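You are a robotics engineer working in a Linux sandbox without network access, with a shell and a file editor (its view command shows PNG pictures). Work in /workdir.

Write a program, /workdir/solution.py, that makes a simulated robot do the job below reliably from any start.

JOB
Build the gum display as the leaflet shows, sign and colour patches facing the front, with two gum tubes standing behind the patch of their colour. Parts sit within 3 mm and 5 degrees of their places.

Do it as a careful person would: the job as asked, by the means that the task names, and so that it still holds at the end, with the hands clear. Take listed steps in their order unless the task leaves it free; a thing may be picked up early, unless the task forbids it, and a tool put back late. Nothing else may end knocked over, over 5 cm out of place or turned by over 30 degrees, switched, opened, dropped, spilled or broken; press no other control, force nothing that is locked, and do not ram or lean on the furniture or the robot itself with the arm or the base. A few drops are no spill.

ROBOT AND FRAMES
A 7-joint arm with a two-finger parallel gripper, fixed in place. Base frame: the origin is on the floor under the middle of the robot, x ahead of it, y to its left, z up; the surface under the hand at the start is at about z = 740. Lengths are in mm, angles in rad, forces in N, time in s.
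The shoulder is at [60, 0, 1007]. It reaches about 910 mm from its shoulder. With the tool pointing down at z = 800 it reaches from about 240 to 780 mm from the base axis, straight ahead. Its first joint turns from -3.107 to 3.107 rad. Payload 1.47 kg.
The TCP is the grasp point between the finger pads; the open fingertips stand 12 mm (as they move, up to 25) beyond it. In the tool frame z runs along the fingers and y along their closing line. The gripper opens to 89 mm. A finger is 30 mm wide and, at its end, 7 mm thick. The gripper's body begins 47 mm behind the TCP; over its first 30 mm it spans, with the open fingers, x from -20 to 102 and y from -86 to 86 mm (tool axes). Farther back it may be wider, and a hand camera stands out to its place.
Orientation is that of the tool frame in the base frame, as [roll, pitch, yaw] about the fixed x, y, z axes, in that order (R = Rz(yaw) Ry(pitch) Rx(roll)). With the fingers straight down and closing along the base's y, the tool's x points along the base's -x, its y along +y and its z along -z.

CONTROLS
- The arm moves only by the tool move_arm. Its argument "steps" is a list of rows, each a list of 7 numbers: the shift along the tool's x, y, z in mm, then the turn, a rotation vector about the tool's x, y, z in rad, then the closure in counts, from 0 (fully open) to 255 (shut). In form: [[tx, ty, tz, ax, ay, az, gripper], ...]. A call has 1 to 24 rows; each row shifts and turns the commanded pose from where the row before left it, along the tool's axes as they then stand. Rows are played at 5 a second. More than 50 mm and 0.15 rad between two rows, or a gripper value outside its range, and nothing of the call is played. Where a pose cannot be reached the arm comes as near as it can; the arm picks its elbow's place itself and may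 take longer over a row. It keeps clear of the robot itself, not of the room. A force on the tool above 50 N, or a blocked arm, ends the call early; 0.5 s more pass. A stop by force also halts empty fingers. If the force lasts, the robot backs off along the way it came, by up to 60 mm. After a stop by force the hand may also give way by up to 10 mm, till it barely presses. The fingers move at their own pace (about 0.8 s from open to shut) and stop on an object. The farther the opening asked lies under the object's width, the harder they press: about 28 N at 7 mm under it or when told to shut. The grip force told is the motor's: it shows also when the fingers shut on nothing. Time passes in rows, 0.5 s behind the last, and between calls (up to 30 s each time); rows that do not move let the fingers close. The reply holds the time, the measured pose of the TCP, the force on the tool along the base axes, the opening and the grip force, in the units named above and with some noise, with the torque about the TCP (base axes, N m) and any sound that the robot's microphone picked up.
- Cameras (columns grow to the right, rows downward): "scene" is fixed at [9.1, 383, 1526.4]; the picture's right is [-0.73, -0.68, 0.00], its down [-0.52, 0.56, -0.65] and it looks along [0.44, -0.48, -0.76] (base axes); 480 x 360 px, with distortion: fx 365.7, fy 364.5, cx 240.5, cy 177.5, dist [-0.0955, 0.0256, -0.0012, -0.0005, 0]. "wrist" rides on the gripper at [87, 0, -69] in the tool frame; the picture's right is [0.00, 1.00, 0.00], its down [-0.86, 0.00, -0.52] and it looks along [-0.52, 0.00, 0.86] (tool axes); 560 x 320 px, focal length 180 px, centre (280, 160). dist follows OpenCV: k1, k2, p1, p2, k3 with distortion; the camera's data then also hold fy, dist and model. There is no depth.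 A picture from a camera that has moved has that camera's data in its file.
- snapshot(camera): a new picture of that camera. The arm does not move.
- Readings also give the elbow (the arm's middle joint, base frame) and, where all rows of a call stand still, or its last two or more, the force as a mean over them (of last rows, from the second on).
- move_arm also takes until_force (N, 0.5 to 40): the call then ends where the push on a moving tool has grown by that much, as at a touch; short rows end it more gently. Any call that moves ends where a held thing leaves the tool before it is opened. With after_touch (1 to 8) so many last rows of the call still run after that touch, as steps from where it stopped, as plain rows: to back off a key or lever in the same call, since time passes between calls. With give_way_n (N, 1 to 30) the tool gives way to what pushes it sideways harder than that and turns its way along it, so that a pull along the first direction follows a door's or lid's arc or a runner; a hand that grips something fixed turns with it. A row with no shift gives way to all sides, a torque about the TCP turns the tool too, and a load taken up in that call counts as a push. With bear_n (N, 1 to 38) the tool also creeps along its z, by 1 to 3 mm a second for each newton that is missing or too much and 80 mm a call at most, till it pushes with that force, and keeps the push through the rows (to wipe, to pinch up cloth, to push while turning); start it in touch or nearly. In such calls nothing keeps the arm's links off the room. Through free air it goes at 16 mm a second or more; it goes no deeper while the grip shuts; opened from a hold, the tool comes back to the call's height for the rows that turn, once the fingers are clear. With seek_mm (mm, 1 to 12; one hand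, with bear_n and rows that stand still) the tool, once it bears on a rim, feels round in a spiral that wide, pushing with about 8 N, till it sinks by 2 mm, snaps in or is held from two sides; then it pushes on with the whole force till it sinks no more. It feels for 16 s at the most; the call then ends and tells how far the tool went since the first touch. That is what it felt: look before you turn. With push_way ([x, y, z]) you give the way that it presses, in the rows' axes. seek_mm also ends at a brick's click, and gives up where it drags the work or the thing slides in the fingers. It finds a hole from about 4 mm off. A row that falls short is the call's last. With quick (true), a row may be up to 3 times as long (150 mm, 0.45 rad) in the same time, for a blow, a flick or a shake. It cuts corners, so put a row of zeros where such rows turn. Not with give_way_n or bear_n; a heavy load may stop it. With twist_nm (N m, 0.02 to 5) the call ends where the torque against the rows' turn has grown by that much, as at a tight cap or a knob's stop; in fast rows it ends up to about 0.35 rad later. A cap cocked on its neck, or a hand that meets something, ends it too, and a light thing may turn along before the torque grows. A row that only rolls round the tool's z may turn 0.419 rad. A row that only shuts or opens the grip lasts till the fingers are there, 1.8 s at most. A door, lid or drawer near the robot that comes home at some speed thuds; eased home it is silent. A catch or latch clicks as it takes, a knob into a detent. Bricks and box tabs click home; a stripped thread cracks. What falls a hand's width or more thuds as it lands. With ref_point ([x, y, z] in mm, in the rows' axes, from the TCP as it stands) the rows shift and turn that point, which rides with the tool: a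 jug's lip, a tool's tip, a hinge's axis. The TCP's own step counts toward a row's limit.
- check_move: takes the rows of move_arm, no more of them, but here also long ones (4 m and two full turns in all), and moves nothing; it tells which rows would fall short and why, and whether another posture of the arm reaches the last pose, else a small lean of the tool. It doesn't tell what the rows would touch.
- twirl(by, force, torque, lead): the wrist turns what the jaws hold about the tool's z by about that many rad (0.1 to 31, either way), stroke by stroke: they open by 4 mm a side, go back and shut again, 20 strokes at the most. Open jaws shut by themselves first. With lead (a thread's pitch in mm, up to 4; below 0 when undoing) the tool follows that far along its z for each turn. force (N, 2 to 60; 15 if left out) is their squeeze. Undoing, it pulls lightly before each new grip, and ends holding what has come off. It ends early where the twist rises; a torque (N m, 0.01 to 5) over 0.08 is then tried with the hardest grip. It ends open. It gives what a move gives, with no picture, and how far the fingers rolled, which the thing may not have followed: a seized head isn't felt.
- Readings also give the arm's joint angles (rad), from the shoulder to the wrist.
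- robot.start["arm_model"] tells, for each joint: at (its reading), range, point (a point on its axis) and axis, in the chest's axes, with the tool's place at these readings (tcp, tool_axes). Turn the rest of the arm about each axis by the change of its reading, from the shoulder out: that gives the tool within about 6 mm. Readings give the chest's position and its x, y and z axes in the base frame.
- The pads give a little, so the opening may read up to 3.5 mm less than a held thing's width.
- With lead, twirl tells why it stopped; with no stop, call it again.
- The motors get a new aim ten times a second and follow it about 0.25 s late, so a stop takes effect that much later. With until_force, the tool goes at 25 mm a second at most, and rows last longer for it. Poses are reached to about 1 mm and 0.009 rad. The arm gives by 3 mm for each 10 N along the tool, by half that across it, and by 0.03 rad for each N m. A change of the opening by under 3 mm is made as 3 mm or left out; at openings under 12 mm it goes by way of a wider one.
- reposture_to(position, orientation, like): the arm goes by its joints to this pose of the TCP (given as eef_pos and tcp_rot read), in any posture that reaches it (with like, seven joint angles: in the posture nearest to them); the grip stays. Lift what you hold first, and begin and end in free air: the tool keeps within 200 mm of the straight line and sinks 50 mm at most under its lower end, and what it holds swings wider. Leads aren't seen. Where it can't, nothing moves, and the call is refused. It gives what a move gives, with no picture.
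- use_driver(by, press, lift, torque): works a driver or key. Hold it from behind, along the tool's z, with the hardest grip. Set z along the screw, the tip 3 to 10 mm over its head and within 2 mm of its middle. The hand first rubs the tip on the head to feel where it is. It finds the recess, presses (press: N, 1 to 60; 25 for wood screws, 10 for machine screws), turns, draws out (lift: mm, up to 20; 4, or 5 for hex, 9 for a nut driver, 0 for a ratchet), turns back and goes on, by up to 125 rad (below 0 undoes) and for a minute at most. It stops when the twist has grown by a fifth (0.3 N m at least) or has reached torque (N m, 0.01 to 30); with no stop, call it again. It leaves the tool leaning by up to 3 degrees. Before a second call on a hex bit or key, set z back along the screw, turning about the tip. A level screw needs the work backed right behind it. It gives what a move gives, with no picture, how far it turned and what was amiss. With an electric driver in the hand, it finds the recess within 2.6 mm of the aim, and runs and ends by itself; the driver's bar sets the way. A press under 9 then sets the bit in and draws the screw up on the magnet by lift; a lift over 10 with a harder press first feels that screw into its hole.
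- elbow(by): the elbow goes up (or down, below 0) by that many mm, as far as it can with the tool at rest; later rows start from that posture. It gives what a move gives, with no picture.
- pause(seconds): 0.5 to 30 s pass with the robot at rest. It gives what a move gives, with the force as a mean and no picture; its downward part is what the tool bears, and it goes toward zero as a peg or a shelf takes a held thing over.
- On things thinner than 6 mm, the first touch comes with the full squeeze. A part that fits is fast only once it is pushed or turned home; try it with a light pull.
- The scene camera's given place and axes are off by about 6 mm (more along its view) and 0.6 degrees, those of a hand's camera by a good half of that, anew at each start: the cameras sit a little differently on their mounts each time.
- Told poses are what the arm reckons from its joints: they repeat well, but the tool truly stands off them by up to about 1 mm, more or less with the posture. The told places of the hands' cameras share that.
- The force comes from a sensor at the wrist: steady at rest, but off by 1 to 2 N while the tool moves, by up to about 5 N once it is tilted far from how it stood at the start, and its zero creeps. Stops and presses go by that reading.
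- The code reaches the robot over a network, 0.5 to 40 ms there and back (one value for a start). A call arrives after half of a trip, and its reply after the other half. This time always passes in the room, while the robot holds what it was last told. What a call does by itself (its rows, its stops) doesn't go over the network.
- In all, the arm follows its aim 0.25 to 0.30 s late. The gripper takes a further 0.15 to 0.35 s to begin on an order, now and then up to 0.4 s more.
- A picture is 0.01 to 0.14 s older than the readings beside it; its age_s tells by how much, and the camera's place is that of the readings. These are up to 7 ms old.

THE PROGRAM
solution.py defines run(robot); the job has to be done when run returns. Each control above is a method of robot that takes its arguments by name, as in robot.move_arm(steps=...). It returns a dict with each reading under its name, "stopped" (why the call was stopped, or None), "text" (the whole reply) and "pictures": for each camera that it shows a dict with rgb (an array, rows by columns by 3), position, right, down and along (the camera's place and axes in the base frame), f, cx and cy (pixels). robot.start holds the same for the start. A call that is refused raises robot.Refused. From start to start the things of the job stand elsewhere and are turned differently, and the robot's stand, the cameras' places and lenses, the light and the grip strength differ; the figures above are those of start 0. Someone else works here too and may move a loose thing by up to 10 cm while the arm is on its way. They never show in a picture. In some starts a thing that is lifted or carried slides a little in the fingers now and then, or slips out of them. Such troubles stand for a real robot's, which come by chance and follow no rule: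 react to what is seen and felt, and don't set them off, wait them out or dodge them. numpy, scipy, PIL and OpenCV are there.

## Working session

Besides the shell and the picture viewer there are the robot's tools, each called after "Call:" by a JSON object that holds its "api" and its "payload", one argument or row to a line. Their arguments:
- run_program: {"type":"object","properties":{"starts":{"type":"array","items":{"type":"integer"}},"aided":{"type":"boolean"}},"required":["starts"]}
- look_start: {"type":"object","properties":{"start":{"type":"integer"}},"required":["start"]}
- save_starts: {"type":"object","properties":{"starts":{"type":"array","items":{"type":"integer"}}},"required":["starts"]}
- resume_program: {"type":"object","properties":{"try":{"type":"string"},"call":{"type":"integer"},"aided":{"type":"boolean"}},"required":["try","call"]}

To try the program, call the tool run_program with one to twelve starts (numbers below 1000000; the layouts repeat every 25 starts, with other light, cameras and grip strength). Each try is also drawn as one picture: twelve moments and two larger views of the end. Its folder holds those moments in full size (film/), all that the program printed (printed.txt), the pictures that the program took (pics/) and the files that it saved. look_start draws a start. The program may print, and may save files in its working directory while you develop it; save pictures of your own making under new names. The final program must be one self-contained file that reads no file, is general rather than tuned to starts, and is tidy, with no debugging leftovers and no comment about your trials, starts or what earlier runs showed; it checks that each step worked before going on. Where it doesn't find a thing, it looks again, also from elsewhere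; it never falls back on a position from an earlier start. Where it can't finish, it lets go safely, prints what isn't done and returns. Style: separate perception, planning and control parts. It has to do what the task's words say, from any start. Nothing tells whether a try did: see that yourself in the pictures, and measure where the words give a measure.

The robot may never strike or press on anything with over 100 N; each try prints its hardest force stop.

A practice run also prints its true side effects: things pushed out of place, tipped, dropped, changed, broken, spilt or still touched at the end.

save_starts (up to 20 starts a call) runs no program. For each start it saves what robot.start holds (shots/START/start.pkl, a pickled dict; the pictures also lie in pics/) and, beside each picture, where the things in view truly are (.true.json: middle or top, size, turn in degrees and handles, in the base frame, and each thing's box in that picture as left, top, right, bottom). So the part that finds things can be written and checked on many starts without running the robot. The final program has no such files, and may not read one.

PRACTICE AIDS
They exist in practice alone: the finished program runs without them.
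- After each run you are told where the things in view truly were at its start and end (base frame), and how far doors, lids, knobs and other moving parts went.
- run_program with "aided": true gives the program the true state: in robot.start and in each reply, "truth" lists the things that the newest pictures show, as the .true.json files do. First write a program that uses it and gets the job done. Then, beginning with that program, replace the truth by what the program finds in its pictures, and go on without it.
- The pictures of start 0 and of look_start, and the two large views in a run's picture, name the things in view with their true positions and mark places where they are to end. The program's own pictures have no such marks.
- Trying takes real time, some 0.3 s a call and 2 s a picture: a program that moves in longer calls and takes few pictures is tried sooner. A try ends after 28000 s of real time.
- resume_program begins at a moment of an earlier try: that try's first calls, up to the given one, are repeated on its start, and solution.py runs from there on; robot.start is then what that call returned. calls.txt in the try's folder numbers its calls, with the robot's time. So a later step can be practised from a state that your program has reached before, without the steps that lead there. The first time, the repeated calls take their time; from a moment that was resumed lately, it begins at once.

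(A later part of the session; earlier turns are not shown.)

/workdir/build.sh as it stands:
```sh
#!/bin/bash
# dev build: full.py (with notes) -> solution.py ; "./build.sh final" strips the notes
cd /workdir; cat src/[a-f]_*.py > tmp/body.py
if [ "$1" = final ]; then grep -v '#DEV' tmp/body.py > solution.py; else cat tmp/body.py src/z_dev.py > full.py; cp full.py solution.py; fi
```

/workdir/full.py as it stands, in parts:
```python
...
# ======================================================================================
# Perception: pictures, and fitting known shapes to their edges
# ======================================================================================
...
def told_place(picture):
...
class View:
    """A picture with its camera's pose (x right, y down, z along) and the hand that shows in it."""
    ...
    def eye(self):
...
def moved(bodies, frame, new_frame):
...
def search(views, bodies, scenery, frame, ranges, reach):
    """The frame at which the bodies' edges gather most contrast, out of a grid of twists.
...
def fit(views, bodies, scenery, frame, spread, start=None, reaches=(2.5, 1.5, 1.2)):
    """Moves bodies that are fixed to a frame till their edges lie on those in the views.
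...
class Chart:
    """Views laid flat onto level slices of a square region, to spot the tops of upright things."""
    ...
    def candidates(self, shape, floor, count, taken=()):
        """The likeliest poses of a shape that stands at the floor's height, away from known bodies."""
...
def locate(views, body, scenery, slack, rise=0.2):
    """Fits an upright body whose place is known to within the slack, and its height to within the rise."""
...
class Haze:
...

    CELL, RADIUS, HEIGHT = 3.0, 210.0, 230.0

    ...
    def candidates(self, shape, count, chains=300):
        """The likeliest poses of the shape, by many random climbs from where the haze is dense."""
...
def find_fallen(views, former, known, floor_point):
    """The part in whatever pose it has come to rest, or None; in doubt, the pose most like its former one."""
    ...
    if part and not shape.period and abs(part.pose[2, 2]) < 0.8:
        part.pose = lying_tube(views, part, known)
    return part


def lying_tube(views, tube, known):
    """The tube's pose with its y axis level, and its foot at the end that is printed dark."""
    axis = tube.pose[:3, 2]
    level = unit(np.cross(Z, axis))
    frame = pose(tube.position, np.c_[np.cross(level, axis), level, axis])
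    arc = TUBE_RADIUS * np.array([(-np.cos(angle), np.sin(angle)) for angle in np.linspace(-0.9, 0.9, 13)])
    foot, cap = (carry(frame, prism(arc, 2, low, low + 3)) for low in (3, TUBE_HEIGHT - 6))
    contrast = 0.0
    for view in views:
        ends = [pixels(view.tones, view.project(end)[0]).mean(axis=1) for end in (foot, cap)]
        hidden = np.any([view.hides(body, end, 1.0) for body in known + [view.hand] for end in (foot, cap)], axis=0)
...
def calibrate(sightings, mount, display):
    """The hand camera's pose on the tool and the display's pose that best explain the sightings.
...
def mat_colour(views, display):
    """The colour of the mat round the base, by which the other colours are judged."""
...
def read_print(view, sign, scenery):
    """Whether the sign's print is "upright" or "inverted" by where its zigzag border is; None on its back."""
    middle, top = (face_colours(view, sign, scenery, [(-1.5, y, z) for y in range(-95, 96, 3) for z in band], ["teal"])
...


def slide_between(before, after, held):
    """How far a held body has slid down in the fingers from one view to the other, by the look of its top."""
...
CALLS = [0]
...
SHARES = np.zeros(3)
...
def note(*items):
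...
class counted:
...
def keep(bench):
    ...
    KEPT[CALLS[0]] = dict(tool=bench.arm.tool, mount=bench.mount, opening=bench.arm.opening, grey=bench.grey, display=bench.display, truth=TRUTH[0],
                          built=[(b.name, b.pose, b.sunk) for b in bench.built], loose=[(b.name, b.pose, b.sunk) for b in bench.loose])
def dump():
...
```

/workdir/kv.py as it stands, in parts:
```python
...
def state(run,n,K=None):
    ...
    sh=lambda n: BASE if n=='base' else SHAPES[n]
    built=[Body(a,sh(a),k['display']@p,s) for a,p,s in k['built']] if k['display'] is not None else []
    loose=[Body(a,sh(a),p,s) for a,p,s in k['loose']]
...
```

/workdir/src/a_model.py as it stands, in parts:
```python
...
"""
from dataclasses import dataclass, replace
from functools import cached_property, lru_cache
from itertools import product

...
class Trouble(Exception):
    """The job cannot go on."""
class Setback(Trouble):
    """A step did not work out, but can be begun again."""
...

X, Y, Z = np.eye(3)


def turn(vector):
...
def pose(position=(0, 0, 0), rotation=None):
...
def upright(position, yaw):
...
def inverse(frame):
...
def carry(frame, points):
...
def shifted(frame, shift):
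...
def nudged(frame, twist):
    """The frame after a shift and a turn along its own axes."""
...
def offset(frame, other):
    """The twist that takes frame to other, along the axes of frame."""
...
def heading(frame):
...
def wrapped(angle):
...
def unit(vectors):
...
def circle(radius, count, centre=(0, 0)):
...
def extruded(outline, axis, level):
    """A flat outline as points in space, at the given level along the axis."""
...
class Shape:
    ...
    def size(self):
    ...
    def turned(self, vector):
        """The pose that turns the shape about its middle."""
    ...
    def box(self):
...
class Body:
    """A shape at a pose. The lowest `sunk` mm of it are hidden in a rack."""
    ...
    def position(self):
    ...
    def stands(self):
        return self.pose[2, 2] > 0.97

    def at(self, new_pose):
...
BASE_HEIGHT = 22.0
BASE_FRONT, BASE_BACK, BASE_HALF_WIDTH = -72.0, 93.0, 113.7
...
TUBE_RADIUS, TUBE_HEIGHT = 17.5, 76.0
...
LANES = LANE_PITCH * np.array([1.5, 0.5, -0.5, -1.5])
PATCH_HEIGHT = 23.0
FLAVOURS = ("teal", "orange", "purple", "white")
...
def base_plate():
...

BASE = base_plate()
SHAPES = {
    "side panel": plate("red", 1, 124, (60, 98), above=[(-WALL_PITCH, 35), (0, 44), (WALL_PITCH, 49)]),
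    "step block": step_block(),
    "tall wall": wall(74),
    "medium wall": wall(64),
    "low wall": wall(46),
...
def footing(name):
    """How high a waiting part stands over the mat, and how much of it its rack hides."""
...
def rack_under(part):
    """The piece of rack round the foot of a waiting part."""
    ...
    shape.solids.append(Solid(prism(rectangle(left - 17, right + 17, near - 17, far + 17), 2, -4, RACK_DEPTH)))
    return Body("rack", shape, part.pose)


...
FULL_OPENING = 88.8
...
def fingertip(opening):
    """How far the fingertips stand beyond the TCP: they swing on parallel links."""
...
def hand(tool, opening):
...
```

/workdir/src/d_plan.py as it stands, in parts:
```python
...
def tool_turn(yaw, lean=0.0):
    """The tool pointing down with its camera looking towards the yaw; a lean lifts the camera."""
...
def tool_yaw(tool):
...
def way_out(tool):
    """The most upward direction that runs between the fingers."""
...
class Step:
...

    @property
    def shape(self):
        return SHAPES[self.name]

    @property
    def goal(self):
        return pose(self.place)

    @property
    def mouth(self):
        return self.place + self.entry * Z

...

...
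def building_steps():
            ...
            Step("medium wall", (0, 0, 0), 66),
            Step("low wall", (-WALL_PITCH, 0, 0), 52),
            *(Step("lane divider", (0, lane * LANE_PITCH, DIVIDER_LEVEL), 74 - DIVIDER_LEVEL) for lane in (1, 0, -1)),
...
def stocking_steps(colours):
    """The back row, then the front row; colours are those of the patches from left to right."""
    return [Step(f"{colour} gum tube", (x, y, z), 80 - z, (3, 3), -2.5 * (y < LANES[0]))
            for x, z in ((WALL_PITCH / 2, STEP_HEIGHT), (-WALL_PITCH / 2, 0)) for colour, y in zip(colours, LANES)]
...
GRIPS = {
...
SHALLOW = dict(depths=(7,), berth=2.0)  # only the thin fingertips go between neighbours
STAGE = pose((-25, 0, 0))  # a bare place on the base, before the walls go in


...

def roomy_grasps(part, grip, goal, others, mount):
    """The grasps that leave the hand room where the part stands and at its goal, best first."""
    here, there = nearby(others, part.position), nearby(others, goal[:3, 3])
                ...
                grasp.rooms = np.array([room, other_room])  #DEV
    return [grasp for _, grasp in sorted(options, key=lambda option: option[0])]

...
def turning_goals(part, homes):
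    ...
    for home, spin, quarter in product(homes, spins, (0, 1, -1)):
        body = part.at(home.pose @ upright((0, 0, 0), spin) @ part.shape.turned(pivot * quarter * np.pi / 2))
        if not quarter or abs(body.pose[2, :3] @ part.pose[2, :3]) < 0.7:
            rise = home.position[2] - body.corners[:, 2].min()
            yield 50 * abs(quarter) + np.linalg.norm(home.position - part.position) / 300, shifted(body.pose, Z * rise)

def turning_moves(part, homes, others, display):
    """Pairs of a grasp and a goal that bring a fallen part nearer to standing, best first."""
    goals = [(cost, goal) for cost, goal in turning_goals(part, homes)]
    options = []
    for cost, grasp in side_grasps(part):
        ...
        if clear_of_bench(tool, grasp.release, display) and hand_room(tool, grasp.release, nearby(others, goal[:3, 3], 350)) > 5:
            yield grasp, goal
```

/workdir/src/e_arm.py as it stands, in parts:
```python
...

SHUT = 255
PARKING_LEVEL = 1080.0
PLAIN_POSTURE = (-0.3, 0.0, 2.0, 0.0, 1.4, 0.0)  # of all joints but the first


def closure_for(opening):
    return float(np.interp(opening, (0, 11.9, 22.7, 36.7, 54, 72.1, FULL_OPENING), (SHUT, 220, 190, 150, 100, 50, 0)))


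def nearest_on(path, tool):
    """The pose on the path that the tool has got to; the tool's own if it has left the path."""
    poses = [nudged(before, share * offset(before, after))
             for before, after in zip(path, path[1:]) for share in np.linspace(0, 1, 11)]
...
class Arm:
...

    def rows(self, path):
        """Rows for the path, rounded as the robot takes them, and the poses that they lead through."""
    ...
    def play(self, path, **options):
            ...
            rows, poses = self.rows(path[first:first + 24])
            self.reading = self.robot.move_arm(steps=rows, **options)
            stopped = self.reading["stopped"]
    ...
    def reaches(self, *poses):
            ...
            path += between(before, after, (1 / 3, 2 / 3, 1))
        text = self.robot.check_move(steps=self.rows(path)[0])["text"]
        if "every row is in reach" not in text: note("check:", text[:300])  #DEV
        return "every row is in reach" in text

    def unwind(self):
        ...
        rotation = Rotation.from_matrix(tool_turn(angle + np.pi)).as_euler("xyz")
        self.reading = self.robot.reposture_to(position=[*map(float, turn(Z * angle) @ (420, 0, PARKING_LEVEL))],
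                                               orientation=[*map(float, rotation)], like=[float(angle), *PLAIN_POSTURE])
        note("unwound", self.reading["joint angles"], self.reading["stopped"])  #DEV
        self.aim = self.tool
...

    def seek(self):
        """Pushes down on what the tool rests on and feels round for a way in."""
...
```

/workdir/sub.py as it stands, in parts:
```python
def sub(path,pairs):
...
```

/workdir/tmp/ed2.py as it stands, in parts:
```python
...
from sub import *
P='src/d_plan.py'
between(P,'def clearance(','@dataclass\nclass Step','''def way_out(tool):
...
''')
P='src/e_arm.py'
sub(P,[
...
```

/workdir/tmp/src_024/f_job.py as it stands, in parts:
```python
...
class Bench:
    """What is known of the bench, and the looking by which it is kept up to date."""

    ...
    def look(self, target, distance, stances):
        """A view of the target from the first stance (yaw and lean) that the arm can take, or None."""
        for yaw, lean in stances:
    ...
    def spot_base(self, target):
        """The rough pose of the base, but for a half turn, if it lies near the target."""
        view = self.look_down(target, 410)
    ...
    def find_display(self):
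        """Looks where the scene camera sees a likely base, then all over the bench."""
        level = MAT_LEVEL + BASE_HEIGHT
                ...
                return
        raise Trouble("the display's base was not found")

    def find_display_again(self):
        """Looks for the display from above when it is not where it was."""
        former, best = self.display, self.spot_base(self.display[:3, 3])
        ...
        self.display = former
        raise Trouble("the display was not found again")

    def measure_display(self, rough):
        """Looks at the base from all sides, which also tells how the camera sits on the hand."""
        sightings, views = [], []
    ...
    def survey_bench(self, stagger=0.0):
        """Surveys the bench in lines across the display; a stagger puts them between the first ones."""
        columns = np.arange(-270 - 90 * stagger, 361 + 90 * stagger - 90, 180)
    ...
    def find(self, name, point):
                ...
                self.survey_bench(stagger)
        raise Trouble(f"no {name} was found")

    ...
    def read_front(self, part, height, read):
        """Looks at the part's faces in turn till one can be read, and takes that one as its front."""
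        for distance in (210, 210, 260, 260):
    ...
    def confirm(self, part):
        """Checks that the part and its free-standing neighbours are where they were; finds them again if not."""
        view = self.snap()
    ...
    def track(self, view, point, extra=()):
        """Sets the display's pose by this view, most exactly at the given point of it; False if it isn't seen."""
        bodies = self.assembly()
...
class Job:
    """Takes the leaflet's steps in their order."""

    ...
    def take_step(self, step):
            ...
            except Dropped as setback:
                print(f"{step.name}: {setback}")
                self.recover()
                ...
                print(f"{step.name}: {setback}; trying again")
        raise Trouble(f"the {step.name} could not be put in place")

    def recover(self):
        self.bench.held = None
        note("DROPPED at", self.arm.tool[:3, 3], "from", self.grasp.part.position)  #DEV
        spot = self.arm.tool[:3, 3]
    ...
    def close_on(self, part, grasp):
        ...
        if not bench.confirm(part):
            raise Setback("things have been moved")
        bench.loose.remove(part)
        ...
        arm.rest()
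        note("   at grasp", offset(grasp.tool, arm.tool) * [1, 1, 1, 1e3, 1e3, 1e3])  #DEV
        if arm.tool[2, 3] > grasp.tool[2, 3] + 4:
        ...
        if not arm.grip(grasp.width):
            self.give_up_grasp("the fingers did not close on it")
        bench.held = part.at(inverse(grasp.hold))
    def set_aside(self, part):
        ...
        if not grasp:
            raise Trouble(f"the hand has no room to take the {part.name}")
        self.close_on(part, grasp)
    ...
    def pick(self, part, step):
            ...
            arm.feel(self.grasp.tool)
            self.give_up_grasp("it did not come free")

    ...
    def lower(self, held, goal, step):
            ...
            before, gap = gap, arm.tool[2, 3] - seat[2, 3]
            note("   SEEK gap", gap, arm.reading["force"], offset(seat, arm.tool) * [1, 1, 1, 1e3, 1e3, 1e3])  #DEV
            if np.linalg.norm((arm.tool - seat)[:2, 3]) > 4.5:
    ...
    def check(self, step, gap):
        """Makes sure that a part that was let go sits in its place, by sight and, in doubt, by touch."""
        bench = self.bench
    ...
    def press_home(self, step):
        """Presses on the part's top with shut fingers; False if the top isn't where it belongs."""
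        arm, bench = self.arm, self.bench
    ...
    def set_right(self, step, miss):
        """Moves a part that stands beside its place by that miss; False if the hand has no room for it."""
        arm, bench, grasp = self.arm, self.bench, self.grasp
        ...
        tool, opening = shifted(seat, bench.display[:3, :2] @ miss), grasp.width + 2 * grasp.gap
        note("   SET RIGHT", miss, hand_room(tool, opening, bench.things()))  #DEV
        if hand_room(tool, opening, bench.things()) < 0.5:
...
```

```bash
cd /workdir && cat > tmp/ed1.py <<'EOF'
import sys; sys.path.insert(0,'.')
from sub import *
sub('src/a_model.py',[
('from dataclasses import dataclass, replace','from contextlib import suppress\nfrom dataclasses import dataclass, replace'),
('from itertools import product','from itertools import islice, product'),
('        return self.pose[2, 2] > 0.97','        return self.pose[2, 2] > 0.9992'),
('    return Body("rack", shape, part.pose)','    return Body(f"rack of a {part.kind}", shape, part.pose)'),
('X, Y, Z = np.eye(3)\n','X, Y, Z = np.eye(3)\nHALF_TURN = np.diag([-1.0, -1.0, 1.0, 1.0])\n'),
])
sub('src/c_find.py',[
('CELL, RADIUS, HEIGHT = 3.0, 210.0, 230.0','CELL, RADIUS, HEIGHT = 3.0, 210.0, 250.0'),
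('''        part.pose = lying_tube(views, part, known)
    return part
''','''        part.pose = lying_tube(views, part, known)
    return part and levelled(views, part, known)


def levelled(views, part, known):
    """The part fitted anew as resting on a level face, if it nearly does."""
    axis = part.pose[:3, np.abs(part.pose[2, :3]).argmax()]
    tilt, frame = np.cross(axis * np.sign(axis[2]), Z), pose(part.centre)
    note("    tilt", np.degrees(tilt))  #DEV
    if np.linalg.norm(tilt) > 0.04:
        return part
    part = moved([part], frame, pose(part.centre, turn(tilt)))[0]
    return moved([part], frame, fit(views, [part], known, frame, (2, 2, 2, 1e-5, 1e-5, 0.02)).pose)[0]
'''),
])
sub('src/d_plan.py',[
('-2.5 * (y < LANES[0])','-2.0 * (y < LANES[0])'),
('''STAGE = pose((-25, 0, 0))  # a bare place on the base, before the walls go in
''','''STAGES = {  # where things that have no rack can be stood for a while, in the display's frame
    "block": [pose((-25, 0, 0))],
    "tube": [pose((BASE_FRONT - x, y, -BASE_HEIGHT)) for x in (70, 130) for y in (0, -70, -140, -210)],
}
'''),
('''    @property
    def opening(self):
        return self.width + 2 * self.berth
''','''    @property
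    def above(self):
        """The tool's pose on its way to the grasp, with the fingertips well over the part."""
        direction = way_out(self.tool)
        return shifted(self.tool, direction * max(55, (self.part.corners[:, 2].max() + 45 - self.tool[2, 3]) / direction[2]))

    @property
    def opening(self):
        return self.width + 2 * self.berth
'''),
('''    """The grasps that leave the hand room where the part stands and at its goal, best first."""''',
 '''    """Pairs of a grasp and the goal that leave the hand room where the part stands and at its goal, best first."""'''),
('def roomy_grasps(','def roomy_moves('),
('    return [grasp for _, grasp in sorted(options, key=lambda option: option[0])]','    return [(grasp, goal) for _, grasp in sorted(options, key=lambda option: option[0])]'),
('home.pose @ upright((0, 0, 0), spin)','home @ upright((0, 0, 0), spin)'),
('rise = home.position[2] - body','rise = home[2, 3] - body'),
('np.linalg.norm(home.position - part.position)','np.linalg.norm(home[:3, 3] - part.position)'),
('    goals = [(cost, goal) for cost, goal in turning_goals(part, homes)]\n    options = []','    goals, options = list(turning_goals(part, homes)), []'),
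('''            yield grasp, goal
''','''            yield grasp, goal


def homeward_moves(part, homes, others, display, mount):
    """Pairs of a grasp and a goal for a part that has fallen or stands in a tight spot, best first."""
    for home in homes * part.stands:
        yield from roomy_moves(part, replace(GRIPS[part.kind], **SLANTED), home, others, mount)[:20]
    yield from turning_moves(part, homes, others, display)


def feet(held, tool):
    """The lowest corners of a held part's box with the tool at that pose, in the tool's frame."""
    corners = carry(held.pose, held.shape.box.corners)
    return corners[np.argsort(corners @ tool[2, :3])[:4]]
'''),
('''    @property
    def free(self):''','''    def holds(self, part, display):
        """Whether the part stands in this place, or so nearly that it only needs to be set right."""
        miss = carry(inverse(display), part.position) - self.place
        return part.stands and (np.abs(miss) < np.r_[self.play, 3] + 2).all()

    @property
    def free(self):'''),
])
sub('src/a_model.py',[('        return self.pose[2, 2] > 0.9992','        return bool(self.pose[2, 2] > 0.9992)')])
sub('src/e_arm.py',[
('''    def rows(self, path):''','''    def order(self, control, **arguments):
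        try:
            return control(**arguments)
        except self.robot.Refused as refusal:
            raise Setback(f"the robot refused an order: {refusal}") from refusal

    def rows(self, path):'''),
('self.robot.move_arm(steps=rows, **options)','self.order(self.robot.move_arm, steps=rows, **options)'),
('''        text = self.robot.check_move(steps=self.rows(path)[0])["text"]
        if "every row is in reach" not in text: note("check:", text[:300])  #DEV
        return "every row is in reach" in text
''','''        with suppress(Setback):
            return "every row is in reach" in self.order(self.robot.check_move, steps=self.rows(path)[0])["text"]
        return False
'''),
('''        self.reading = self.robot.reposture_to(position=[*map(float, turn(Z * angle) @ (420, 0, PARKING_LEVEL))],
                                               orientation=[*map(float, rotation)], like=[float(angle), *PLAIN_POSTURE])
''','''        position = turn(Z * angle) @ (420, 0, PARKING_LEVEL)
        with suppress(Setback):
            self.reading = self.order(self.robot.reposture_to, position=position.tolist(), orientation=rotation.tolist(),
                                      like=[float(angle), *PLAIN_POSTURE])
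'''),
])
EOF
python tmp/ed1.py && cat > src/f_bench.py <<'EOF'


# ======================================================================================
# The job: keeping track of the bench
# ======================================================================================

MAT_LEVEL = 747.0
KIT = [step.name for step in building_steps() + stocking_steps(FLAVOURS)]


def kit_without(bodies):
    names = list(KIT)
    for body in bodies:
        names.remove(body.name)
    return names


class Bench:
    """What is known of the bench, and the looking by which it is kept up to date."""

    def __init__(self, robot, arm):
        self.robot, self.arm = robot, arm
        self.mount = inverse(arm.tool) @ told_place(robot.start["pictures"]["wrist"])
        self.grey = None
        self.display = None
        self.base = Body("base", BASE, pose(), -5)
        self.built = []    # the parts that are in place, in the display's frame
        self.loose, self.racks = [], []
        self.held = None   # the part in the fingers, in the tool's frame
        self.stray = None  # a part that has left the fingers and not been seen since, where it is thought to be

    @property
    def mat(self):
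        return self.display[2, 3] - BASE_HEIGHT

    def assembly(self):
        return [] if self.display is None else moved([self.base] + self.built, pose(), self.display)

    def things(self, but=None):
        return [body for body in self.assembly() + self.loose + [self.stray] if body and body is not but]

    def obstacles(self, but=None):
        return self.things(but) + self.racks

    def homes(self, part):
        """The free places in which the part can stand outside the display."""
        spots = [rack.pose for rack in self.racks if rack.kind == part.kind]
        spots += [self.display @ spot for spot in STAGES.get(part.kind, ())]
        return [spot for spot in spots if clearance(part.at(shifted(spot, 6 * Z)), self.things(part)) > 3]

    def way_to(self, start, end, held):
        load = [hand(pose(), FULL_OPENING)] + [held] * bool(held)
        return route(start, end, load, self.things(), MAT_LEVEL + 85)

    def travel(self, end):
        self.arm.move(*self.way_to(self.arm.aim, end, self.held))

    # Taking pictures

    def snap(self):
        picture = self.robot.snapshot(camera="wrist")["pictures"]["wrist"]
        keep(self)  #DEV
        tool = self.arm.tool
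        return View(picture, tool @ self.mount, hand(tool, self.arm.opening), self.grey)

    def look(self, target, distance, stances):
        """A view of the target from the first stance (yaw and lean) that the arm can take, or None."""
        for share, (yaw, lean) in product((1, 1.25), stances):
            camera = tool_turn(yaw, lean) @ self.mount[:3, :3]
            tool = pose(target - share * distance * camera[:, 2], camera) @ inverse(self.mount)
            opening = opening_for(self.arm.closure)
            if self.display is None or clear_of_bench(tool, opening, self.display):
                if hand_room(tool, opening, self.obstacles()) > 12:
                    if self.arm.reaches(*self.way_to(self.arm.aim, tool, self.held)):
                        self.travel(tool)
                        return self.snap()
        return None

    def look_down(self, target, distance):
        yaw = np.arctan2(target[1], target[0]) if self.display is None else heading(self.display)
        return self.look(target, distance, [(yaw + np.pi + spin, lean) for spin in (0, 1.2, -1.2) for lean in (0.4, 0.15)])

    def look_at_front(self, frame, point, distance):
        stances = [(heading(frame) + spin, lean) for lean in (0, -0.25) for spin in (0.7, -0.7, 0, 1.0, -1.0)]
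        return self.look(carry(frame, point), distance, stances)

    def look_round(self, target):
        """Views of the target from several sides."""
        self.arm.closure = closure_for(FULL_OPENING)
        yaw = np.arctan2(target[1], target[0]) + np.pi
        views = [self.look(target, 270, [(yaw + spin, lean), (yaw + 0.6 * spin, lean + 0.15)])
                 for spin, lean in ((-2, 0.1), (0, 0.5), (0, 0.0), (2, 0.1))]
        return [view for view in views if view]

    # Finding the display

    def spot_base(self, target):
        """The rough pose of the base, but for a half turn, if it lies near the target."""
        view = self.look_down(target, 410)
        guesses = Chart([view], target, 300, cell=3).candidates(BASE, target[2], 3) if view else []
        fits = [locate([view], self.base.at(guess), [], 12, 4) for guess in guesses]
        note("base", [(round(float(f.support), 2), f.count) for f in fits])  #DEV
        return max(fits, key=lambda result: result.count, default=None)

    def find_display(self):
        """Looks where the scene camera sees a likely base, then all over the bench."""
        level = MAT_LEVEL + BASE_HEIGHT
        picture = self.robot.snapshot(camera="scene")["pictures"]["scene"]
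        chart = Chart([View(picture, told_place(picture))], 350 * X, 600, cell=5)
        targets = [guess[:3, 3] for guess in chart.candidates(BASE, level, 1)]
        targets += [turn(Z * angle) @ (520, 0, level) for angle in (0, 0.6, -0.6, 1.2, -1.2, 1.8, -1.8)]
        for target in targets:
            best = self.spot_base(target)
            if best and best.support > 0.6 and best.count > 80 and self.measure_display(best.pose):
                return
        raise Trouble("the display's base was not found")

    def measure_display(self, rough):
        """Looks at the base from all sides, which also tells how the camera sits on the hand."""
        sightings, views = [], []
        for yaw, lean in ((np.pi, 0.4), (np.pi / 2, 0.4), (np.pi / 2, 0), (np.pi, 0), (-np.pi / 2, 0), (-np.pi / 2, 0.4)):
            view = self.look(carry(rough, 10 * X), 275 - 70 * lean, [(heading(rough) + yaw, lean)])
            if not view:
                continue
            if not sightings:
                turns = [locate([view], self.base.at(guess), [], 9, 4) for guess in (rough, rough @ BASE_TURNED)]
                note("turns", [(round(float(f.support), 2), f.count) for f in turns])  #DEV
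                rough = max(turns, key=lambda result: result.count).pose
            near = locate([view], self.base.at(rough), [], 9, 4).pose
            seen = fit([view], [self.base.at(near)], [], near, np.repeat([10, 0.03], 3))
            if seen.support > 0.6:
                sightings.append((view.hand.pose, seen))
                views.append(view)
        if len(sightings) < 4:
            return False
        self.grey = mat_colour(views, rough)
        self.mount, self.display = calibrate(sightings, self.mount, rough)
        note("display", self.display[:3, 3], np.degrees(heading(self.display)), "grey", self.grey)  #DEV
        return True

    def track(self, view, point):
        """Sets the display's pose by this view, most exactly at the given point of it; False if it isn't seen."""
        bodies = self.assembly()
        scenery = self.things()[len(bodies):] + moved([self.held] * bool(self.held), pose(), view.hand.pose)
        shifts, yaws = np.linspace(-10, 10, 17), np.linspace(-0.04, 0.04, 9)
        starts = self.display, search([view], bodies, scenery, self.display, {0: shifts, 1: shifts, 5: yaws}, 20)
        spread = (4, 4, 2, 0.005, 0.005, 0.015)
        result = max((fit([view], bodies, scenery, self.display, spread, start, (3, 2, 1.2)) for start in starts),
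                     key=lambda result: result.count)
        seen, known = carry(result.pose, point), carry(self.display, point)
        seen += (seen - view.eye) * (known - seen)[2] / (seen - view.eye)[2]
        note("   display", (seen - known) @ self.display[:3, :3], wrapped(heading(result.pose) - heading(self.display)) * 1e3, result.support, result.count)  #DEV
        if result.support > 0.5:
            self.display = upright(seen, heading(result.pose)) @ pose(-point)
        return result.support > 0.5

    def find_display_again(self):
        """Looks for the display from above when it is not where it was."""
        former, best = self.display, self.spot_base(self.display[:3, 3])
        view = self.snap()
        for guess in [former] + ([best.pose, best.pose @ BASE_TURNED] if best else []):
            self.display = upright((*guess[:2, 3], former[2, 3]), heading(guess))
            if abs(wrapped(heading(guess) - heading(former))) < 1.5 and self.track(view, np.zeros(3)):
                return
        self.display = former
        raise Setback("the display was not found again")

    # Finding the parts

    def add_loose(self, part):
        """Notes a part that was found; one that looks the same from behind is taken to face the front."""
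        if part.stands and part.shape.period < 4 and part.pose[:3, 0] @ self.display[:3, 0] < 0:
            part.pose = part.pose @ HALF_TURN
        note("found", part.name, offset(self.display, part.pose) * [1, 1, 1, 57.3, 57.3, 57.3], part.centre)  #DEV
        self.loose.append(part)

    def survey(self, spots, distance):
        """Looks down at the spots and adds the standing parts that aren't known yet, the tallest first."""
        views = [view for spot in spots if (view := self.look_down(spot, distance))]
        middle = np.mean(spots, axis=0)
        chart = Chart(views, middle, np.abs(spots - middle).max() + 140)
        for name in sorted(kit_without(self.built + self.loose), key=lambda name: -SHAPES[name].size[2]):
            if views and (part := chart.find(name, self.mat, self.things())):
                self.add_loose(part)
                self.racks += [rack_under(part)] * (part.sunk > 2)

    def survey_bench(self, stagger=0.0):
        """Surveys the bench in lines across the display; a stagger puts them between the first ones."""
        columns = np.arange(-270 - 90 * stagger, 361 + 90 * stagger - 90, 180)
        lines = [[(x + 65 * stagger, y, 30) for y in columns[::(-1) ** row]] for row, x in enumerate((20, -110, -240))]
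        self.survey(carry(self.display, np.vstack(lines)), 265 - 35 * stagger)

    def search_near(self, former, point):
        """Looks round the point for a part that may lie in any way, and adds it; False if it isn't there."""
        for _ in range(2):
            views = self.look_round(np.array([*point[:2], max(point[2], self.mat + 30)]))
            part = views and find_fallen(views, former, self.obstacles(self.stray), np.array([*point[:2], self.mat]))
            if not part:
                return False
            point, last_point = part.centre, point
            if np.linalg.norm((point - last_point)[:2]) < 70:
                break
        self.add_loose(replace(part, sunk=footing(part.name)[1] if part.stands else -1))
        return True

    def search_everywhere(self, former):
        """Searches the bench for a part that may lie in any way, nearest to its former place first."""
        spots = carry(self.display, [(x, y, 0) for x in (20, -170) for y in (-400, -200, 0, 200, 400)])
        spots = sorted(spots, key=lambda spot: np.linalg.norm(spot - former.centre))
        return any(self.search_near(former, spot) for spot in spots)

    def find_stray(self):
        if self.stray and not self.search_near(self.stray, self.stray.centre):
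            self.search_everywhere(self.stray)
        self.stray = None

    def find(self, name, point):
        """The loose part of that name nearest to the point, a fallen one first; looks again if none is known."""
        searches = (lambda: None, lambda: self.survey_bench(1), self.survey_bench,
                    lambda: self.search_everywhere(Body(name, SHAPES[name], pose(point))))
        for look_again in searches:
            look_again()
            if parts := [body for body in self.loose if body.name == name]:
                return min(parts, key=lambda body: (body.stands, np.linalg.norm(body.position - point)))
        raise Trouble(f"no {name} was found")

    def read_front(self, part, height, read):
        """Looks at the part's faces in turn till one can be read, and takes that one as its front."""
        for distance in (210, 210, 260, 260):
            view = self.look_at_front(part.pose, height * Z, distance)
            if view and (reading := read(view, part, self.things(part))):
                return reading
            part.pose = part.pose @ HALF_TURN
        return None

    # Checking

    def sight(self, view, body):
        """The fit of a body that should rest where it was last seen."""
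        frame = pose(body.position)
        span = np.linalg.norm((body.corners - body.position)[:, :2], axis=1).max()
        spread = (1.5, 1.5, 0.1, 0.002, 0.002, min(1.5 / span, 0.03) if body.shape.period or not body.stands else 1e-4)
        result = fit([view], [body], self.things(body), frame, spread, reaches=(4, 2.5, 1.5))
        note("   see", body.name, offset(frame, result.pose) * [1, 1, 1, 1e3, 1e3, 1e3], result.support, result.count, result.expected, SHARES)  #DEV
        return replace(result, pose=moved([body], frame, result.pose)[0].pose)

    def confirm(self, part):
        """Checks that the part and its free-standing neighbours are where they were; finds them again if not."""
        view = self.snap()
        seen = self.sight(view, part)
        gone = [part] * (seen.support < (0.55 if part.stands else 0.4))
        for body in nearby(self.loose, part.position, 190):
            if body is not part and body.sunk < 2:
                result = self.sight(view, body)
                gone += [body] * (result.expected > 25 and result.support < 0.3)
        part.pose = seen.pose
        for body in gone:
            note("gone", body.name, body.position)  #DEV
            self.loose.remove(body)
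            count = len(self.loose)
            if body.stands:
                self.survey(np.array([*body.position[:2], self.mat + 50]) + extruded(circle(75, 4), 2, 0), 250)
            if len(self.loose) == count:
                self.search_near(body, body.centre)
        return not gone

    def sight_held(self, view, held, slack):
        """A held part as this view shows it, in the tool's frame; it may be off along the pads by the slack."""
        tool = view.hand.pose
        body = held.at(tool @ held.pose)
        frame = upright(body.position, tool_yaw(tool))
        length = np.abs((body.corners - body.position) @ frame[:3, 0]).max()
        result = fit([view], [body], self.things(), frame, (slack, 1, 0.1, 0.004, 0.06 / length, 0.006),
                     reaches=(4, 2.5, 1.5, 1.2))
        note("   held", offset(frame, result.pose) * [1, 1, 1, 1e3, 1e3, 1e3], result.support, result.count)  #DEV
        return moved([body], frame, inverse(tool) @ result.pose)[0]

    def sight_placed(self, step):
        """Whether the part that was let go shows at its goal, and how far beside it."""
        view = None
        if step.body.kind == "sign":
            view = self.look_at_front(self.display, step.mouth, 260)
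        elif step.body.kind == "tube":
            view = self.look_down(carry(self.display, step.place + TUBE_HEIGHT * Z), 200)
        view = view or self.snap()
        self.track(view, step.mouth)
        self.stray = body = step.body.at(self.display @ step.goal)
        spread = (*np.maximum(step.play, 0.5), 0.5, 0.005, 0.005, 0.005 * bool(step.shape.period) + 1e-4)
        result = fit([view], [body], self.things(body), body.pose, spread, reaches=(4, 2.5, 1.5))
        note("   placed", offset(body.pose, result.pose) * [1, 1, 1, 1e3, 1e3, 1e3], result.support, result.count, SHARES)  #DEV
        return result.support > 0.5, offset(body.pose, result.pose)[:2] * step.free
EOF
cat > src/g_job.py <<'EOF'


# ======================================================================================
# The job: handling the parts
# ======================================================================================

PROBES = (0.9, -0.9, 1.8, -1.8, 2.7, -2.7, 3.6, -3.6, 0.0)  # beside the aim, when a part misses its slot


class Job:
    """Takes the leaflet's steps in their order."""

    def __init__(self, robot):
        self.arm = Arm(robot)
        self.bench = Bench(robot, self.arm)
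        self.colours = None     # of the low wall's patches, from left to right
        self.grasp = None       # the latest one, with the part where it was taken from
        self.grip_view = None   # of the held part as it was gripped
        self.gripped = None     # the held part as it was gripped, in the tool's frame
        self.slide = 0.0        # how far it has slid down since

    def run(self):
        bench = self.bench
        self.arm.unwind()
        bench.find_display()
        bench.survey_bench()
        if TESTS: return dev_tests(self)  #DEV
        for step in building_steps():
            self.take_step(step)
        for step in stocking_steps(self.colours):
            self.take_step(step)
        for step, body in zip(building_steps() + stocking_steps(self.colours), list(bench.built)):
            if step.free.any():  # these may have been nudged since
                bench.built.remove(body)
                bench.loose.append(body.at(bench.display @ body.pose))
                self.take_step(step)

    def take_step(self, step):
        note("=====", step.name, np.array(step.place), "call", CALLS[0])  #DEV
        for _ in range(14):
            try:
                self.try_step(step)
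                return
            except Dropped as setback:
                print(f"{step.name}: {setback}")
                self.note_loss()
            except Setback as setback:
                print(f"{step.name}: {setback}")
                note("SETBACK", setback)  #DEV
        raise Trouble(f"the {step.name} could not be put in place")

    def try_step(self, step):
        bench = self.bench
        if bench.held:
            self.set_down(self.grasp.part.pose)
        bench.find_stray()
        part = bench.find(step.name, carry(bench.display, step.place))
        if step.holds(part, bench.display):
            bench.loose.remove(part)
            bench.stray = part
            home = abs(part.position[2] - carry(bench.display, step.place)[2]) < 1.5
        else:
            self.pick(part, step)
            home = self.insert(step)
        self.check(step, home)
        bench.stray = None
        bench.built.append(step.body)

    def note_loss(self):
        """Takes it that the held part lies under the hand, and takes the hand up."""
        arm, bench = self.arm, self.bench
        note("DROPPED at", arm.tool[:3, 3], "from", self.grasp.part.position)  #DEV
        if bench.held:
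            part = bench.held.at(arm.tool @ bench.held.pose)
            bench.held, bench.stray = None, part.at(shifted(part.pose, Z * (bench.mat - part.corners[:, 2].min())))
        arm.shift(40 * Z, 10, force=10)

    # Picking up

    def first_reachable(self, moves, entry):
        """The first of the pairs of a grasp and a goal that the arm can carry out, or None."""
        for count, (grasp, goal) in enumerate(islice(moves, 120)):
            seat, held = goal @ grasp.hold, grasp.part.at(inverse(grasp.hold))
            carrying = self.bench.way_to(grasp.tool, shifted(seat, Z * (entry + 30)), held)
            if self.arm.reaches(grasp.above, grasp.tool, *carrying, seat):
                note("grasp", count, grasp.hold[:3, 3], "width", grasp.width, "from", grasp.tool[:3, 2], "to", seat[:3, 2], goal[:3, 2], getattr(grasp, "rooms", ""))  #DEV
                return grasp, goal
        return None

    def face_front(self, part):
        """Reads a standing part's print, if it has one, and turns its frame to suit; False if it can't be read."""
        if part.name == "low wall":
            self.colours = self.bench.read_front(part, PATCH_HEIGHT, read_patches)
            return bool(self.colours)
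        if part.kind == "sign":
            reading = self.bench.read_front(part, 45, read_print)
            if reading == "inverted":
                part.pose = part.pose @ part.shape.turned(np.pi * X)
            return reading == "upright"
        return True

    def pick(self, part, step):
        """Takes the part in a way that suits its place; where that can't be done, sets it down elsewhere first."""
        bench, others = self.bench, self.bench.obstacles(part)
        if part.stands and self.face_front(part):
            goal = bench.display @ step.goal @ pose(Y * step.sidestep)
            if move := self.first_reachable(roomy_moves(part, GRIPS[part.kind], goal, others, bench.mount), step.entry):
                self.take(part, move[0])
                return
        self.arm.unwind()
        move = self.first_reachable(homeward_moves(part, bench.homes(part), others, bench.display, bench.mount), 20)
        if not move:
            raise Trouble(f"the hand has no room to take the {part.name}")
        self.take(part, move[0])
        self.set_down(move[1])
        raise Setback("it had to be moved before it could be taken the right way")

    def take(self, part, grasp):
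        """Takes a last look at the part, grips it, sees how the fingers hold it, and lifts it."""
        arm, bench = self.arm, self.bench
        arm.closure = closure_for(grasp.opening)
        bench.travel(grasp.above)
        part.pose = grasp.part.pose
        if not bench.confirm(part):
            raise Setback("things have been moved")
        bench.loose.remove(part)
        bench.stray = part
        self.grasp = grasp = replace(grasp, part=part)
        arm.feel(shifted(grasp.above, -11 * way_out(grasp.tool)), grasp.tool, stride=4, force=6)
        arm.rest()
        note("   at grasp", offset(grasp.tool, arm.tool) * [1, 1, 1, 1e3, 1e3, 1e3])  #DEV
        if arm.tool[2, 3] > grasp.tool[2, 3] + 4 or not arm.grip(grasp.width):
            self.let_go(grasp.opening)
            raise Setback("the fingers did not close on it")
        along_pads = offset(grasp.tool, arm.tool) * (1, 0, 1, 0, 1, 0)
        held = replace(part, pose=inverse(nudged(grasp.hold, along_pads)), sunk=part.sunk + 2 * part.stands)
        bench.stray, self.grip_view, self.slide = None, bench.snap(), 0.0
        bench.held = self.gripped = replace(bench.sight_held(self.grip_view, held, 1.0), sunk=-1)
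        if not arm.shift(26 * way_out(arm.aim), 4, force=15):
            arm.feel(grasp.tool)
            self.let_go(grasp.opening)
            raise Setback("it did not come free")

    def let_go(self, opening):
        """Opens the fingers and takes the hand up, gently till the fingertips are over the part."""
        arm, bench = self.arm, self.bench
        if bench.held:
            bench.held, bench.stray = None, bench.held.at(arm.tool @ bench.held.pose)
        arm.open_to(opening)
        direction = way_out(arm.aim)
        rise = bench.stray.corners[:, 2].max() + 2 - hand(arm.tool, opening).corners[:, 2].min()
        arm.shift(direction * max(rise, 5) / direction[2], 5, force=10)
        arm.move(shifted(arm.aim, 22 * Z))

    # Putting down

    def follow_slide(self, view):
        """Brings the held part's pose up to date; True if it has slid in the fingers since the last look."""
        slide = slide_between(self.grip_view, view, self.gripped) if self.grasp.part.stands else 0.0
        if abs(slide - self.slide) < 1.5:
            return False
        self.slide = slide
        self.bench.held = self.gripped.at(shifted(self.gripped.pose, -slide * self.grip_view.hand.pose[2, :3]))
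        return True

    def seat(self, goal):
        """The tool's pose when the held part is at the goal."""
        return goal @ inverse(self.bench.held.pose)

    def gap(self, goal):
        return self.arm.tool[2, 3] - self.seat(goal)[2, 3]

    def hover(self, goal, height):
        """Carries the held part to a height over its goal, and gives the view from there."""
        self.bench.travel(shifted(self.seat(goal), (height + 22) * Z))
        for _ in range(3):
            self.arm.feel(shifted(self.seat(goal), height * Z), stride=4)
            self.arm.rest()
            view = self.bench.snap()
            if not self.follow_slide(view):
                break
        return view

    def lower(self, goal, step):
        """Lowers the held part to its goal, feeling for the way in where it is caught; gives the height left."""
        arm, seat = self.arm, self.seat(goal)
        above = shifted(seat, Z * (step.entry + 4))
        if arm.feel(above):
            arm.rest()
            arm.line_up(above, feet(self.bench.held, seat))
        level, aside = shifted(arm.aim, -self.gap(goal) * Z), goal[:3, 1] * step.sidestep
        bottom = shifted(level, aside - (self.slide + 6) * Z)
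        arm.feel(*[shifted(level, 30 * Z), shifted(level, 24 * Z + aside)] * bool(step.sidestep), bottom, force=8)
        note("   gap", self.gap(goal), arm.reading["force"], offset(seat, arm.tool) * [1, 1, 1, 1e3, 1e3, 1e3])  #DEV
        if self.gap(goal) > step.shortfall:
            self.follow_slide(self.bench.snap())
        for probe in PROBES * (not step.free.any()):
            if self.gap(goal) > max(step.entry - 6, step.shortfall):
                arm.hop(shifted(bottom, probe * unit(np.cross(seat[:3, 1], Z))))
                note("   PROBE", probe, self.gap(goal), offset(seat, arm.tool) * [1, 1, 1, 1e3, 1e3, 1e3])  #DEV
        before = np.inf
        while step.shortfall < self.gap(goal) < before - 1.5 and not step.free.all():
            before = self.gap(goal)
            arm.seek()
            note("   SEEK gap", self.gap(goal), arm.reading["force"], offset(seat, arm.tool) * [1, 1, 1, 1e3, 1e3, 1e3])  #DEV
            if np.linalg.norm((arm.tool - seat)[:2, 3]) > 4.5:
                break
        return self.gap(goal)

    def set_down(self, goal):
        """Puts the held part down outside the display and lets go."""
        name, (lift, sunk) = self.bench.held.name, footing(self.bench.held.name)
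        self.hover(goal, sunk + 10)
        self.lower(goal, Step(name, (0, 0, 0), sunk, (0, 0) if lift else (3, 3)))
        self.let_go(self.grasp.opening)

    def insert(self, step):
        """Puts the held part in its place and lets go; False if it may not have gone all the way down."""
        arm, bench = self.arm, self.bench
        for _ in range(3):
            view = self.hover(bench.display @ step.goal, step.entry + 8)
            if not bench.track(view, step.mouth):
                bench.find_display_again()
                continue
            bench.held = bench.sight_held(view, bench.held, 0.01 if self.slide else 0.2)
            gap = self.lower(bench.display @ step.goal, step)
            if gap < step.shortfall:
                self.let_go(self.grasp.release)
                return abs(gap) < 2.5 and not self.slide
            arm.shift(Z * max(view.hand.pose[2, 3] - arm.aim[2, 3], 3), 3, force=15)
        raise Setback("it does not go in")

    # Checking

    def check(self, step, home):
        """Makes sure that a part that was let go sits in its place, by sight and, in doubt, by touch."""
        for _ in range(4):
            seen, miss = self.bench.sight_placed(step)
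            if not (seen and home) and not self.press_home(step):
                raise Setback("it does not sit in its place")
            if not seen or np.linalg.norm(miss) < 1.3 or not self.set_right(step, miss):
                return
            home = True

    def grasp_in_place(self, grip):
        """A grasp on the part that was let go, as it stands in its place; None if there is none."""
        bench, part = self.bench, self.bench.stray
        for grasp, _ in roomy_moves(part, grip, part.pose, bench.obstacles(part), bench.mount)[:40]:
            grasp = replace(grasp, part=part)
            if self.arm.reaches(grasp.above, grasp.tool):
                return grasp
        return None

    def press_home(self, step):
        """Presses on the part's top with shut fingers; False if the top isn't where it belongs."""
        arm, bench = self.arm, self.bench
        grasp = self.grasp_in_place(GRIPS[step.body.kind])
        if not grasp:
            return False
        above = shifted(grasp.tool, Z * (grasp.depth + 40))
        arm.closure = SHUT
        bench.travel(above)
        touched = not arm.shift(-48 * Z, force=8)
        room = clearance(hand(arm.tool, 0), [bench.stray])
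        note("   PRESS", touched, room)  #DEV
        arm.move(above)
        return touched and abs(room) < 2.5

    def set_right(self, step, miss):
        """Moves a part that stands beside its place by that miss; False if the hand has no room for it."""
        arm, bench, grip = self.arm, self.bench, GRIPS[step.body.kind]
        grasp = self.grasp_in_place(replace(grip, **SHALLOW) if step.free.all() else grip)
        note("   SET RIGHT", miss, bool(grasp))  #DEV
        if not grasp:
            return False
        shift = bench.display[:3, :2] @ miss
        arm.closure = closure_for(grasp.opening)
        bench.travel(shifted(grasp.tool, shift + Z * (grasp.depth + 10)))
        if arm.feel(shifted(grasp.tool, shift)):
            arm.rest()
            arm.line_up(shifted(grasp.tool, shift), [(0, 0, fingertip(grasp.width))])
            if arm.grip(grasp.width):
                arm.shift(3 * Z, force=15)
                arm.feel(shifted(arm.aim, -shift), stride=1.5, force=8)
                arm.rest()
                arm.line_up(grasp.tool, [(0, 0, fingertip(grasp.width))])
                arm.shift(-5 * Z, 1)
        self.let_go(grasp.release)
        return True

    def stand_down(self):
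        """Puts back what the fingers still hold, or else sets it down under the hand, and takes the hand clear."""
        with suppress(Trouble):
            if self.bench.held:
                self.set_down(self.grasp.part.pose)
        with suppress(Trouble):
            if self.arm.grip_width:
                self.arm.shift(-300 * Z, 5)
                self.let_go(self.grasp.opening)
        with suppress(Trouble):
            self.arm.shift(100 * Z, 20, force=10)


def run(robot):
    robot = counted(robot)  #DEV
    job = Job(robot)
    try:
        job.run()
    except Trouble as trouble:
        print(f"Not finished: {trouble}. Not in place: {', '.join(kit_without(job.bench.built))}.")
    finally:
        dump()  #DEV
        job.stand_down()
        dump()  #DEV
EOF
rm src/f_job.py
python - <<'EOF'
import sys; sys.path.insert(0,'.')
from sub import *
sub('src/a_model.py',[('BASE = base_plate()\n','BASE = base_plate()\nBASE_TURNED = BASE.turned(np.pi * Z)  # the other pose in which the base has the same outline\n')])
sub('src/e_arm.py',[
('''def closure_for(opening):
    return float(np.interp(opening, (0, 11.9, 22.7, 36.7, 54, 72.1, FULL_OPENING), (SHUT, 220, 190, 150, 100, 50, 0)))
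''','''def closure_for(opening):
    return float(np.interp(opening, OPENINGS, CLOSURES))


def opening_for(closure):
    return float(np.interp(closure, CLOSURES[::-1], OPENINGS[::-1]))
'''),
('SHUT = 255\n','SHUT = 255\nOPENINGS, CLOSURES = (0, 11.9, 22.7, 36.7, 54, 72.1, FULL_OPENING), (SHUT, 220, 190, 150, 100, 50, 0)\n'),
('''    def seek(self):''','''    def hop(self, target):
        """Lifts the tool off what it rests on, takes it over the target and feels its way down to it."""
        lifted = shifted(self.aim, 3 * Z)
        self.feel(lifted, shifted(target, Z * (lifted[2, 3] - target[2, 3])), stride=1.5, force=15)
        self.feel(target, force=6)

    def seek(self):'''),
])
sub('build.sh',[('src/[a-f]_*.py','src/[a-g]_*.py')])
sub('src/z_dev.py',[('loose=[(b.name, b.pose, b.sunk) for b in bench.loose])','loose=[(b.name, b.pose, b.sunk) for b in bench.loose],\n                          racks=[(b.name, b.pose) for b in bench.racks], stray=bench.stray and (bench.stray.name, bench.stray.pose), held=bench.held and (bench.held.name, bench.held.pose))')])
open('src/z_dev.py','a').write('TESTS = []\n')
sub('kv.py',[("for a,p,s in k['built']] if","for a,p,s in [('base',np.eye(4),-5)]*(not k['built'] or k['built'][0][0]!='base')+k['built']] if")])
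EOF
./build.sh && python -c "import full" && python -m pyflakes full.py 2>/dev/null | head
```

```text
(no output)
```

Call:
{"api": "run_program", "payload": {
  "starts": [6,16],
  "aided": true
}}

```text
start 6: the program ran to its end; ended at 1697 s after 1370 calls; force stops 0; side effects: none; picture: runs/025_start6/film.png
truly, at the start (base frame, mm): side panel middle [613.0, 210.0, 802.0], turned -45.0 degrees; side panel middle [694.0, 130.0, 802.0], turned -45.0 degrees; step block middle [303.0, 492.0, 763.0], turned -45.0 degrees; low wall middle [193.0, 344.0, 776.0], turned -45.0 degrees; medium wall middle [247.0, 398.0, 785.0], turned -45.0 degrees; tall wall middle [220.0, 371.0, 790.0], turned -45.0 degrees; lane divider middle [586.0, 237.0, 777.0], turned -45.0 degrees; lane divider middle [640.0, 183.0, 777.0], turned -45.0 degrees; lane divider middle [667.0, 156.0, 777.0], turned -45.0 degrees; sign post middle [329.0, 576.0, 820.0], turned -45.0 degrees; sign post middle [385.0, 520.0, 820.0], turned -45.0 degrees; header sign middle [274.0, 425.0, 789.0], turned -45.0 degrees; teal gum tube middle [499.0, 149.0, 787.0], turned -10.0 degrees; teal gum tube middle [499.0, 52.0, 787.0], turned -61.0 degrees; orange gum tube middle [595.0, 52.0, 787.0], turned 24.0 degrees; orange gum tube middle [395.0, 159.0, 787.0], turned -1.0 degrees
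truly, at the end (base frame, mm): side panel middle [555.0, 287.0, 806.0], turned -45.0 degrees; side panel middle [421.0, 421.0, 806.0], turned -45.0 degrees; low wall middle [454.0, 320.0, 794.0], turned -45.0 degrees; medium wall middle [489.0, 354.0, 803.0], turned -45.0 degrees; tall wall middle [522.0, 388.0, 808.0], turned -45.0 degrees; lane divider middle [455.0, 387.0, 825.0], turned -45.0 degrees; lane divider middle [489.0, 354.0, 825.0], turned -45.0 degrees; lane divider middle [522.0, 320.0, 825.0], turned -46.0 degrees; sign post middle [489.0, 460.0, 824.0], turned -45.0 degrees; sign post middle [595.0, 355.0, 824.0], turned -45.0 degrees; header sign middle [542.0, 408.0, 898.0], turned -45.0 degrees; teal gum tube middle [454.0, 421.0, 837.0], turned 18.0 degrees; teal gum tube middle [499.0, 52.0, 787.0], turned -61.0 degrees; orange gum tube middle [595.0, 52.0, 787.0], turned 24.0 degrees; orange gum tube middle [487.0, 391.0, 837.0], turned 16.0 degrees; purple gum tube middle [557.0, -2.0, 787.0], turned 31.0 degrees
white gum tube: it does not sit in its place
white gum tube: it does not go in
white gum tube: things have been moved
white gum tube: it does not go in
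Not finished: the hand has no room to take the white gum tube. Not in place: white gum tube, teal gum tube, orange gum tube, purple gum tube, white gum tube.

start 16: the program ran to its end; ended at 767 s after 519 calls; force stops 0; side effects: none; picture: runs/025_start16/film.png
truly, at the start (base frame, mm): side panel middle [482.0, -335.0, 802.0], turned -90.0 degrees; side panel middle [482.0, -449.0, 802.0], turned -90.0 degrees; step block middle [435.0, 82.0, 763.0], turned 93.0 degrees; low wall middle [280.0, 57.0, 776.0], turned -90.0 degrees; medium wall middle [356.0, 57.0, 785.0], turned -90.0 degrees; tall wall middle [318.0, 57.0, 790.0], turned -90.0 degrees; lane divider middle [482.0, -297.0, 777.0], turned -90.0 degrees; lane divider middle [482.0, -373.0, 777.0], turned -90.0 degrees; lane divider middle [482.0, -411.0, 777.0], turned -90.0 degrees; sign post middle [540.0, 125.0, 820.0], turned -90.0 degrees; sign post middle [540.0, 45.0, 820.0], turned -90.0 degrees; header sign middle [394.0, 57.0, 789.0], turned -90.0 degrees; teal gum tube middle [358.0, -298.0, 787.0], turned -55.0 degrees; teal gum tube middle [290.0, -366.0, 787.0], turned -106.0 degrees; orange gum tube middle [358.0, -434.0, 787.0], turned -21.0 degrees; orange gum tube middle [298.0, -216.0, 787.0], turned 124.0 degrees
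truly, at the end (base frame, mm): side panel middle [495.0, -240.0, 806.0], turned -90.0 degrees; side panel middle [495.0, -50.0, 806.0], turned -90.0 degrees; step block middle [469.0, -146.0, 785.0], turned 90.0 degrees; low wall middle [280.0, 57.0, 776.0], turned -90.0 degrees; medium wall middle [356.0, 57.0, 785.0], turned -90.0 degrees; tall wall middle [318.0, 57.0, 790.0], turned -90.0 degrees; lane divider middle [482.0, -297.0, 777.0], turned -90.0 degrees; lane divider middle [482.0, -373.0, 777.0], turned -90.0 degrees; lane divider middle [482.0, -411.0, 777.0], turned -90.0 degrees; sign post middle [540.0, 125.0, 820.0], turned -90.0 degrees; sign post middle [540.0, 45.0, 820.0], turned -90.0 degrees; header sign middle [394.0, 57.0, 789.0], turned -90.0 degrees; teal gum tube middle [358.0, -298.0, 787.0], turned -55.0 degrees; teal gum tube middle [290.0, -366.0, 787.0], turned -106.0 degrees; orange gum tube middle [358.0, -434.0, 787.0], turned -21.0 degrees; orange gum tube middle [298.0, -216.0, 787.0], turned 124.0 degrees
step block: it had to be moved before it could be taken the right way
Not finished: no step block was found. Not in place: step block, tall wall, medium wall, low wall, lane divider, lane divider, lane divider, sign post, sign post, header sign, teal gum tube, orange gum tube, purple gum tube, white gum tube, teal gum tube, orange gum tube, purple gum tube, white gum tube.
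```

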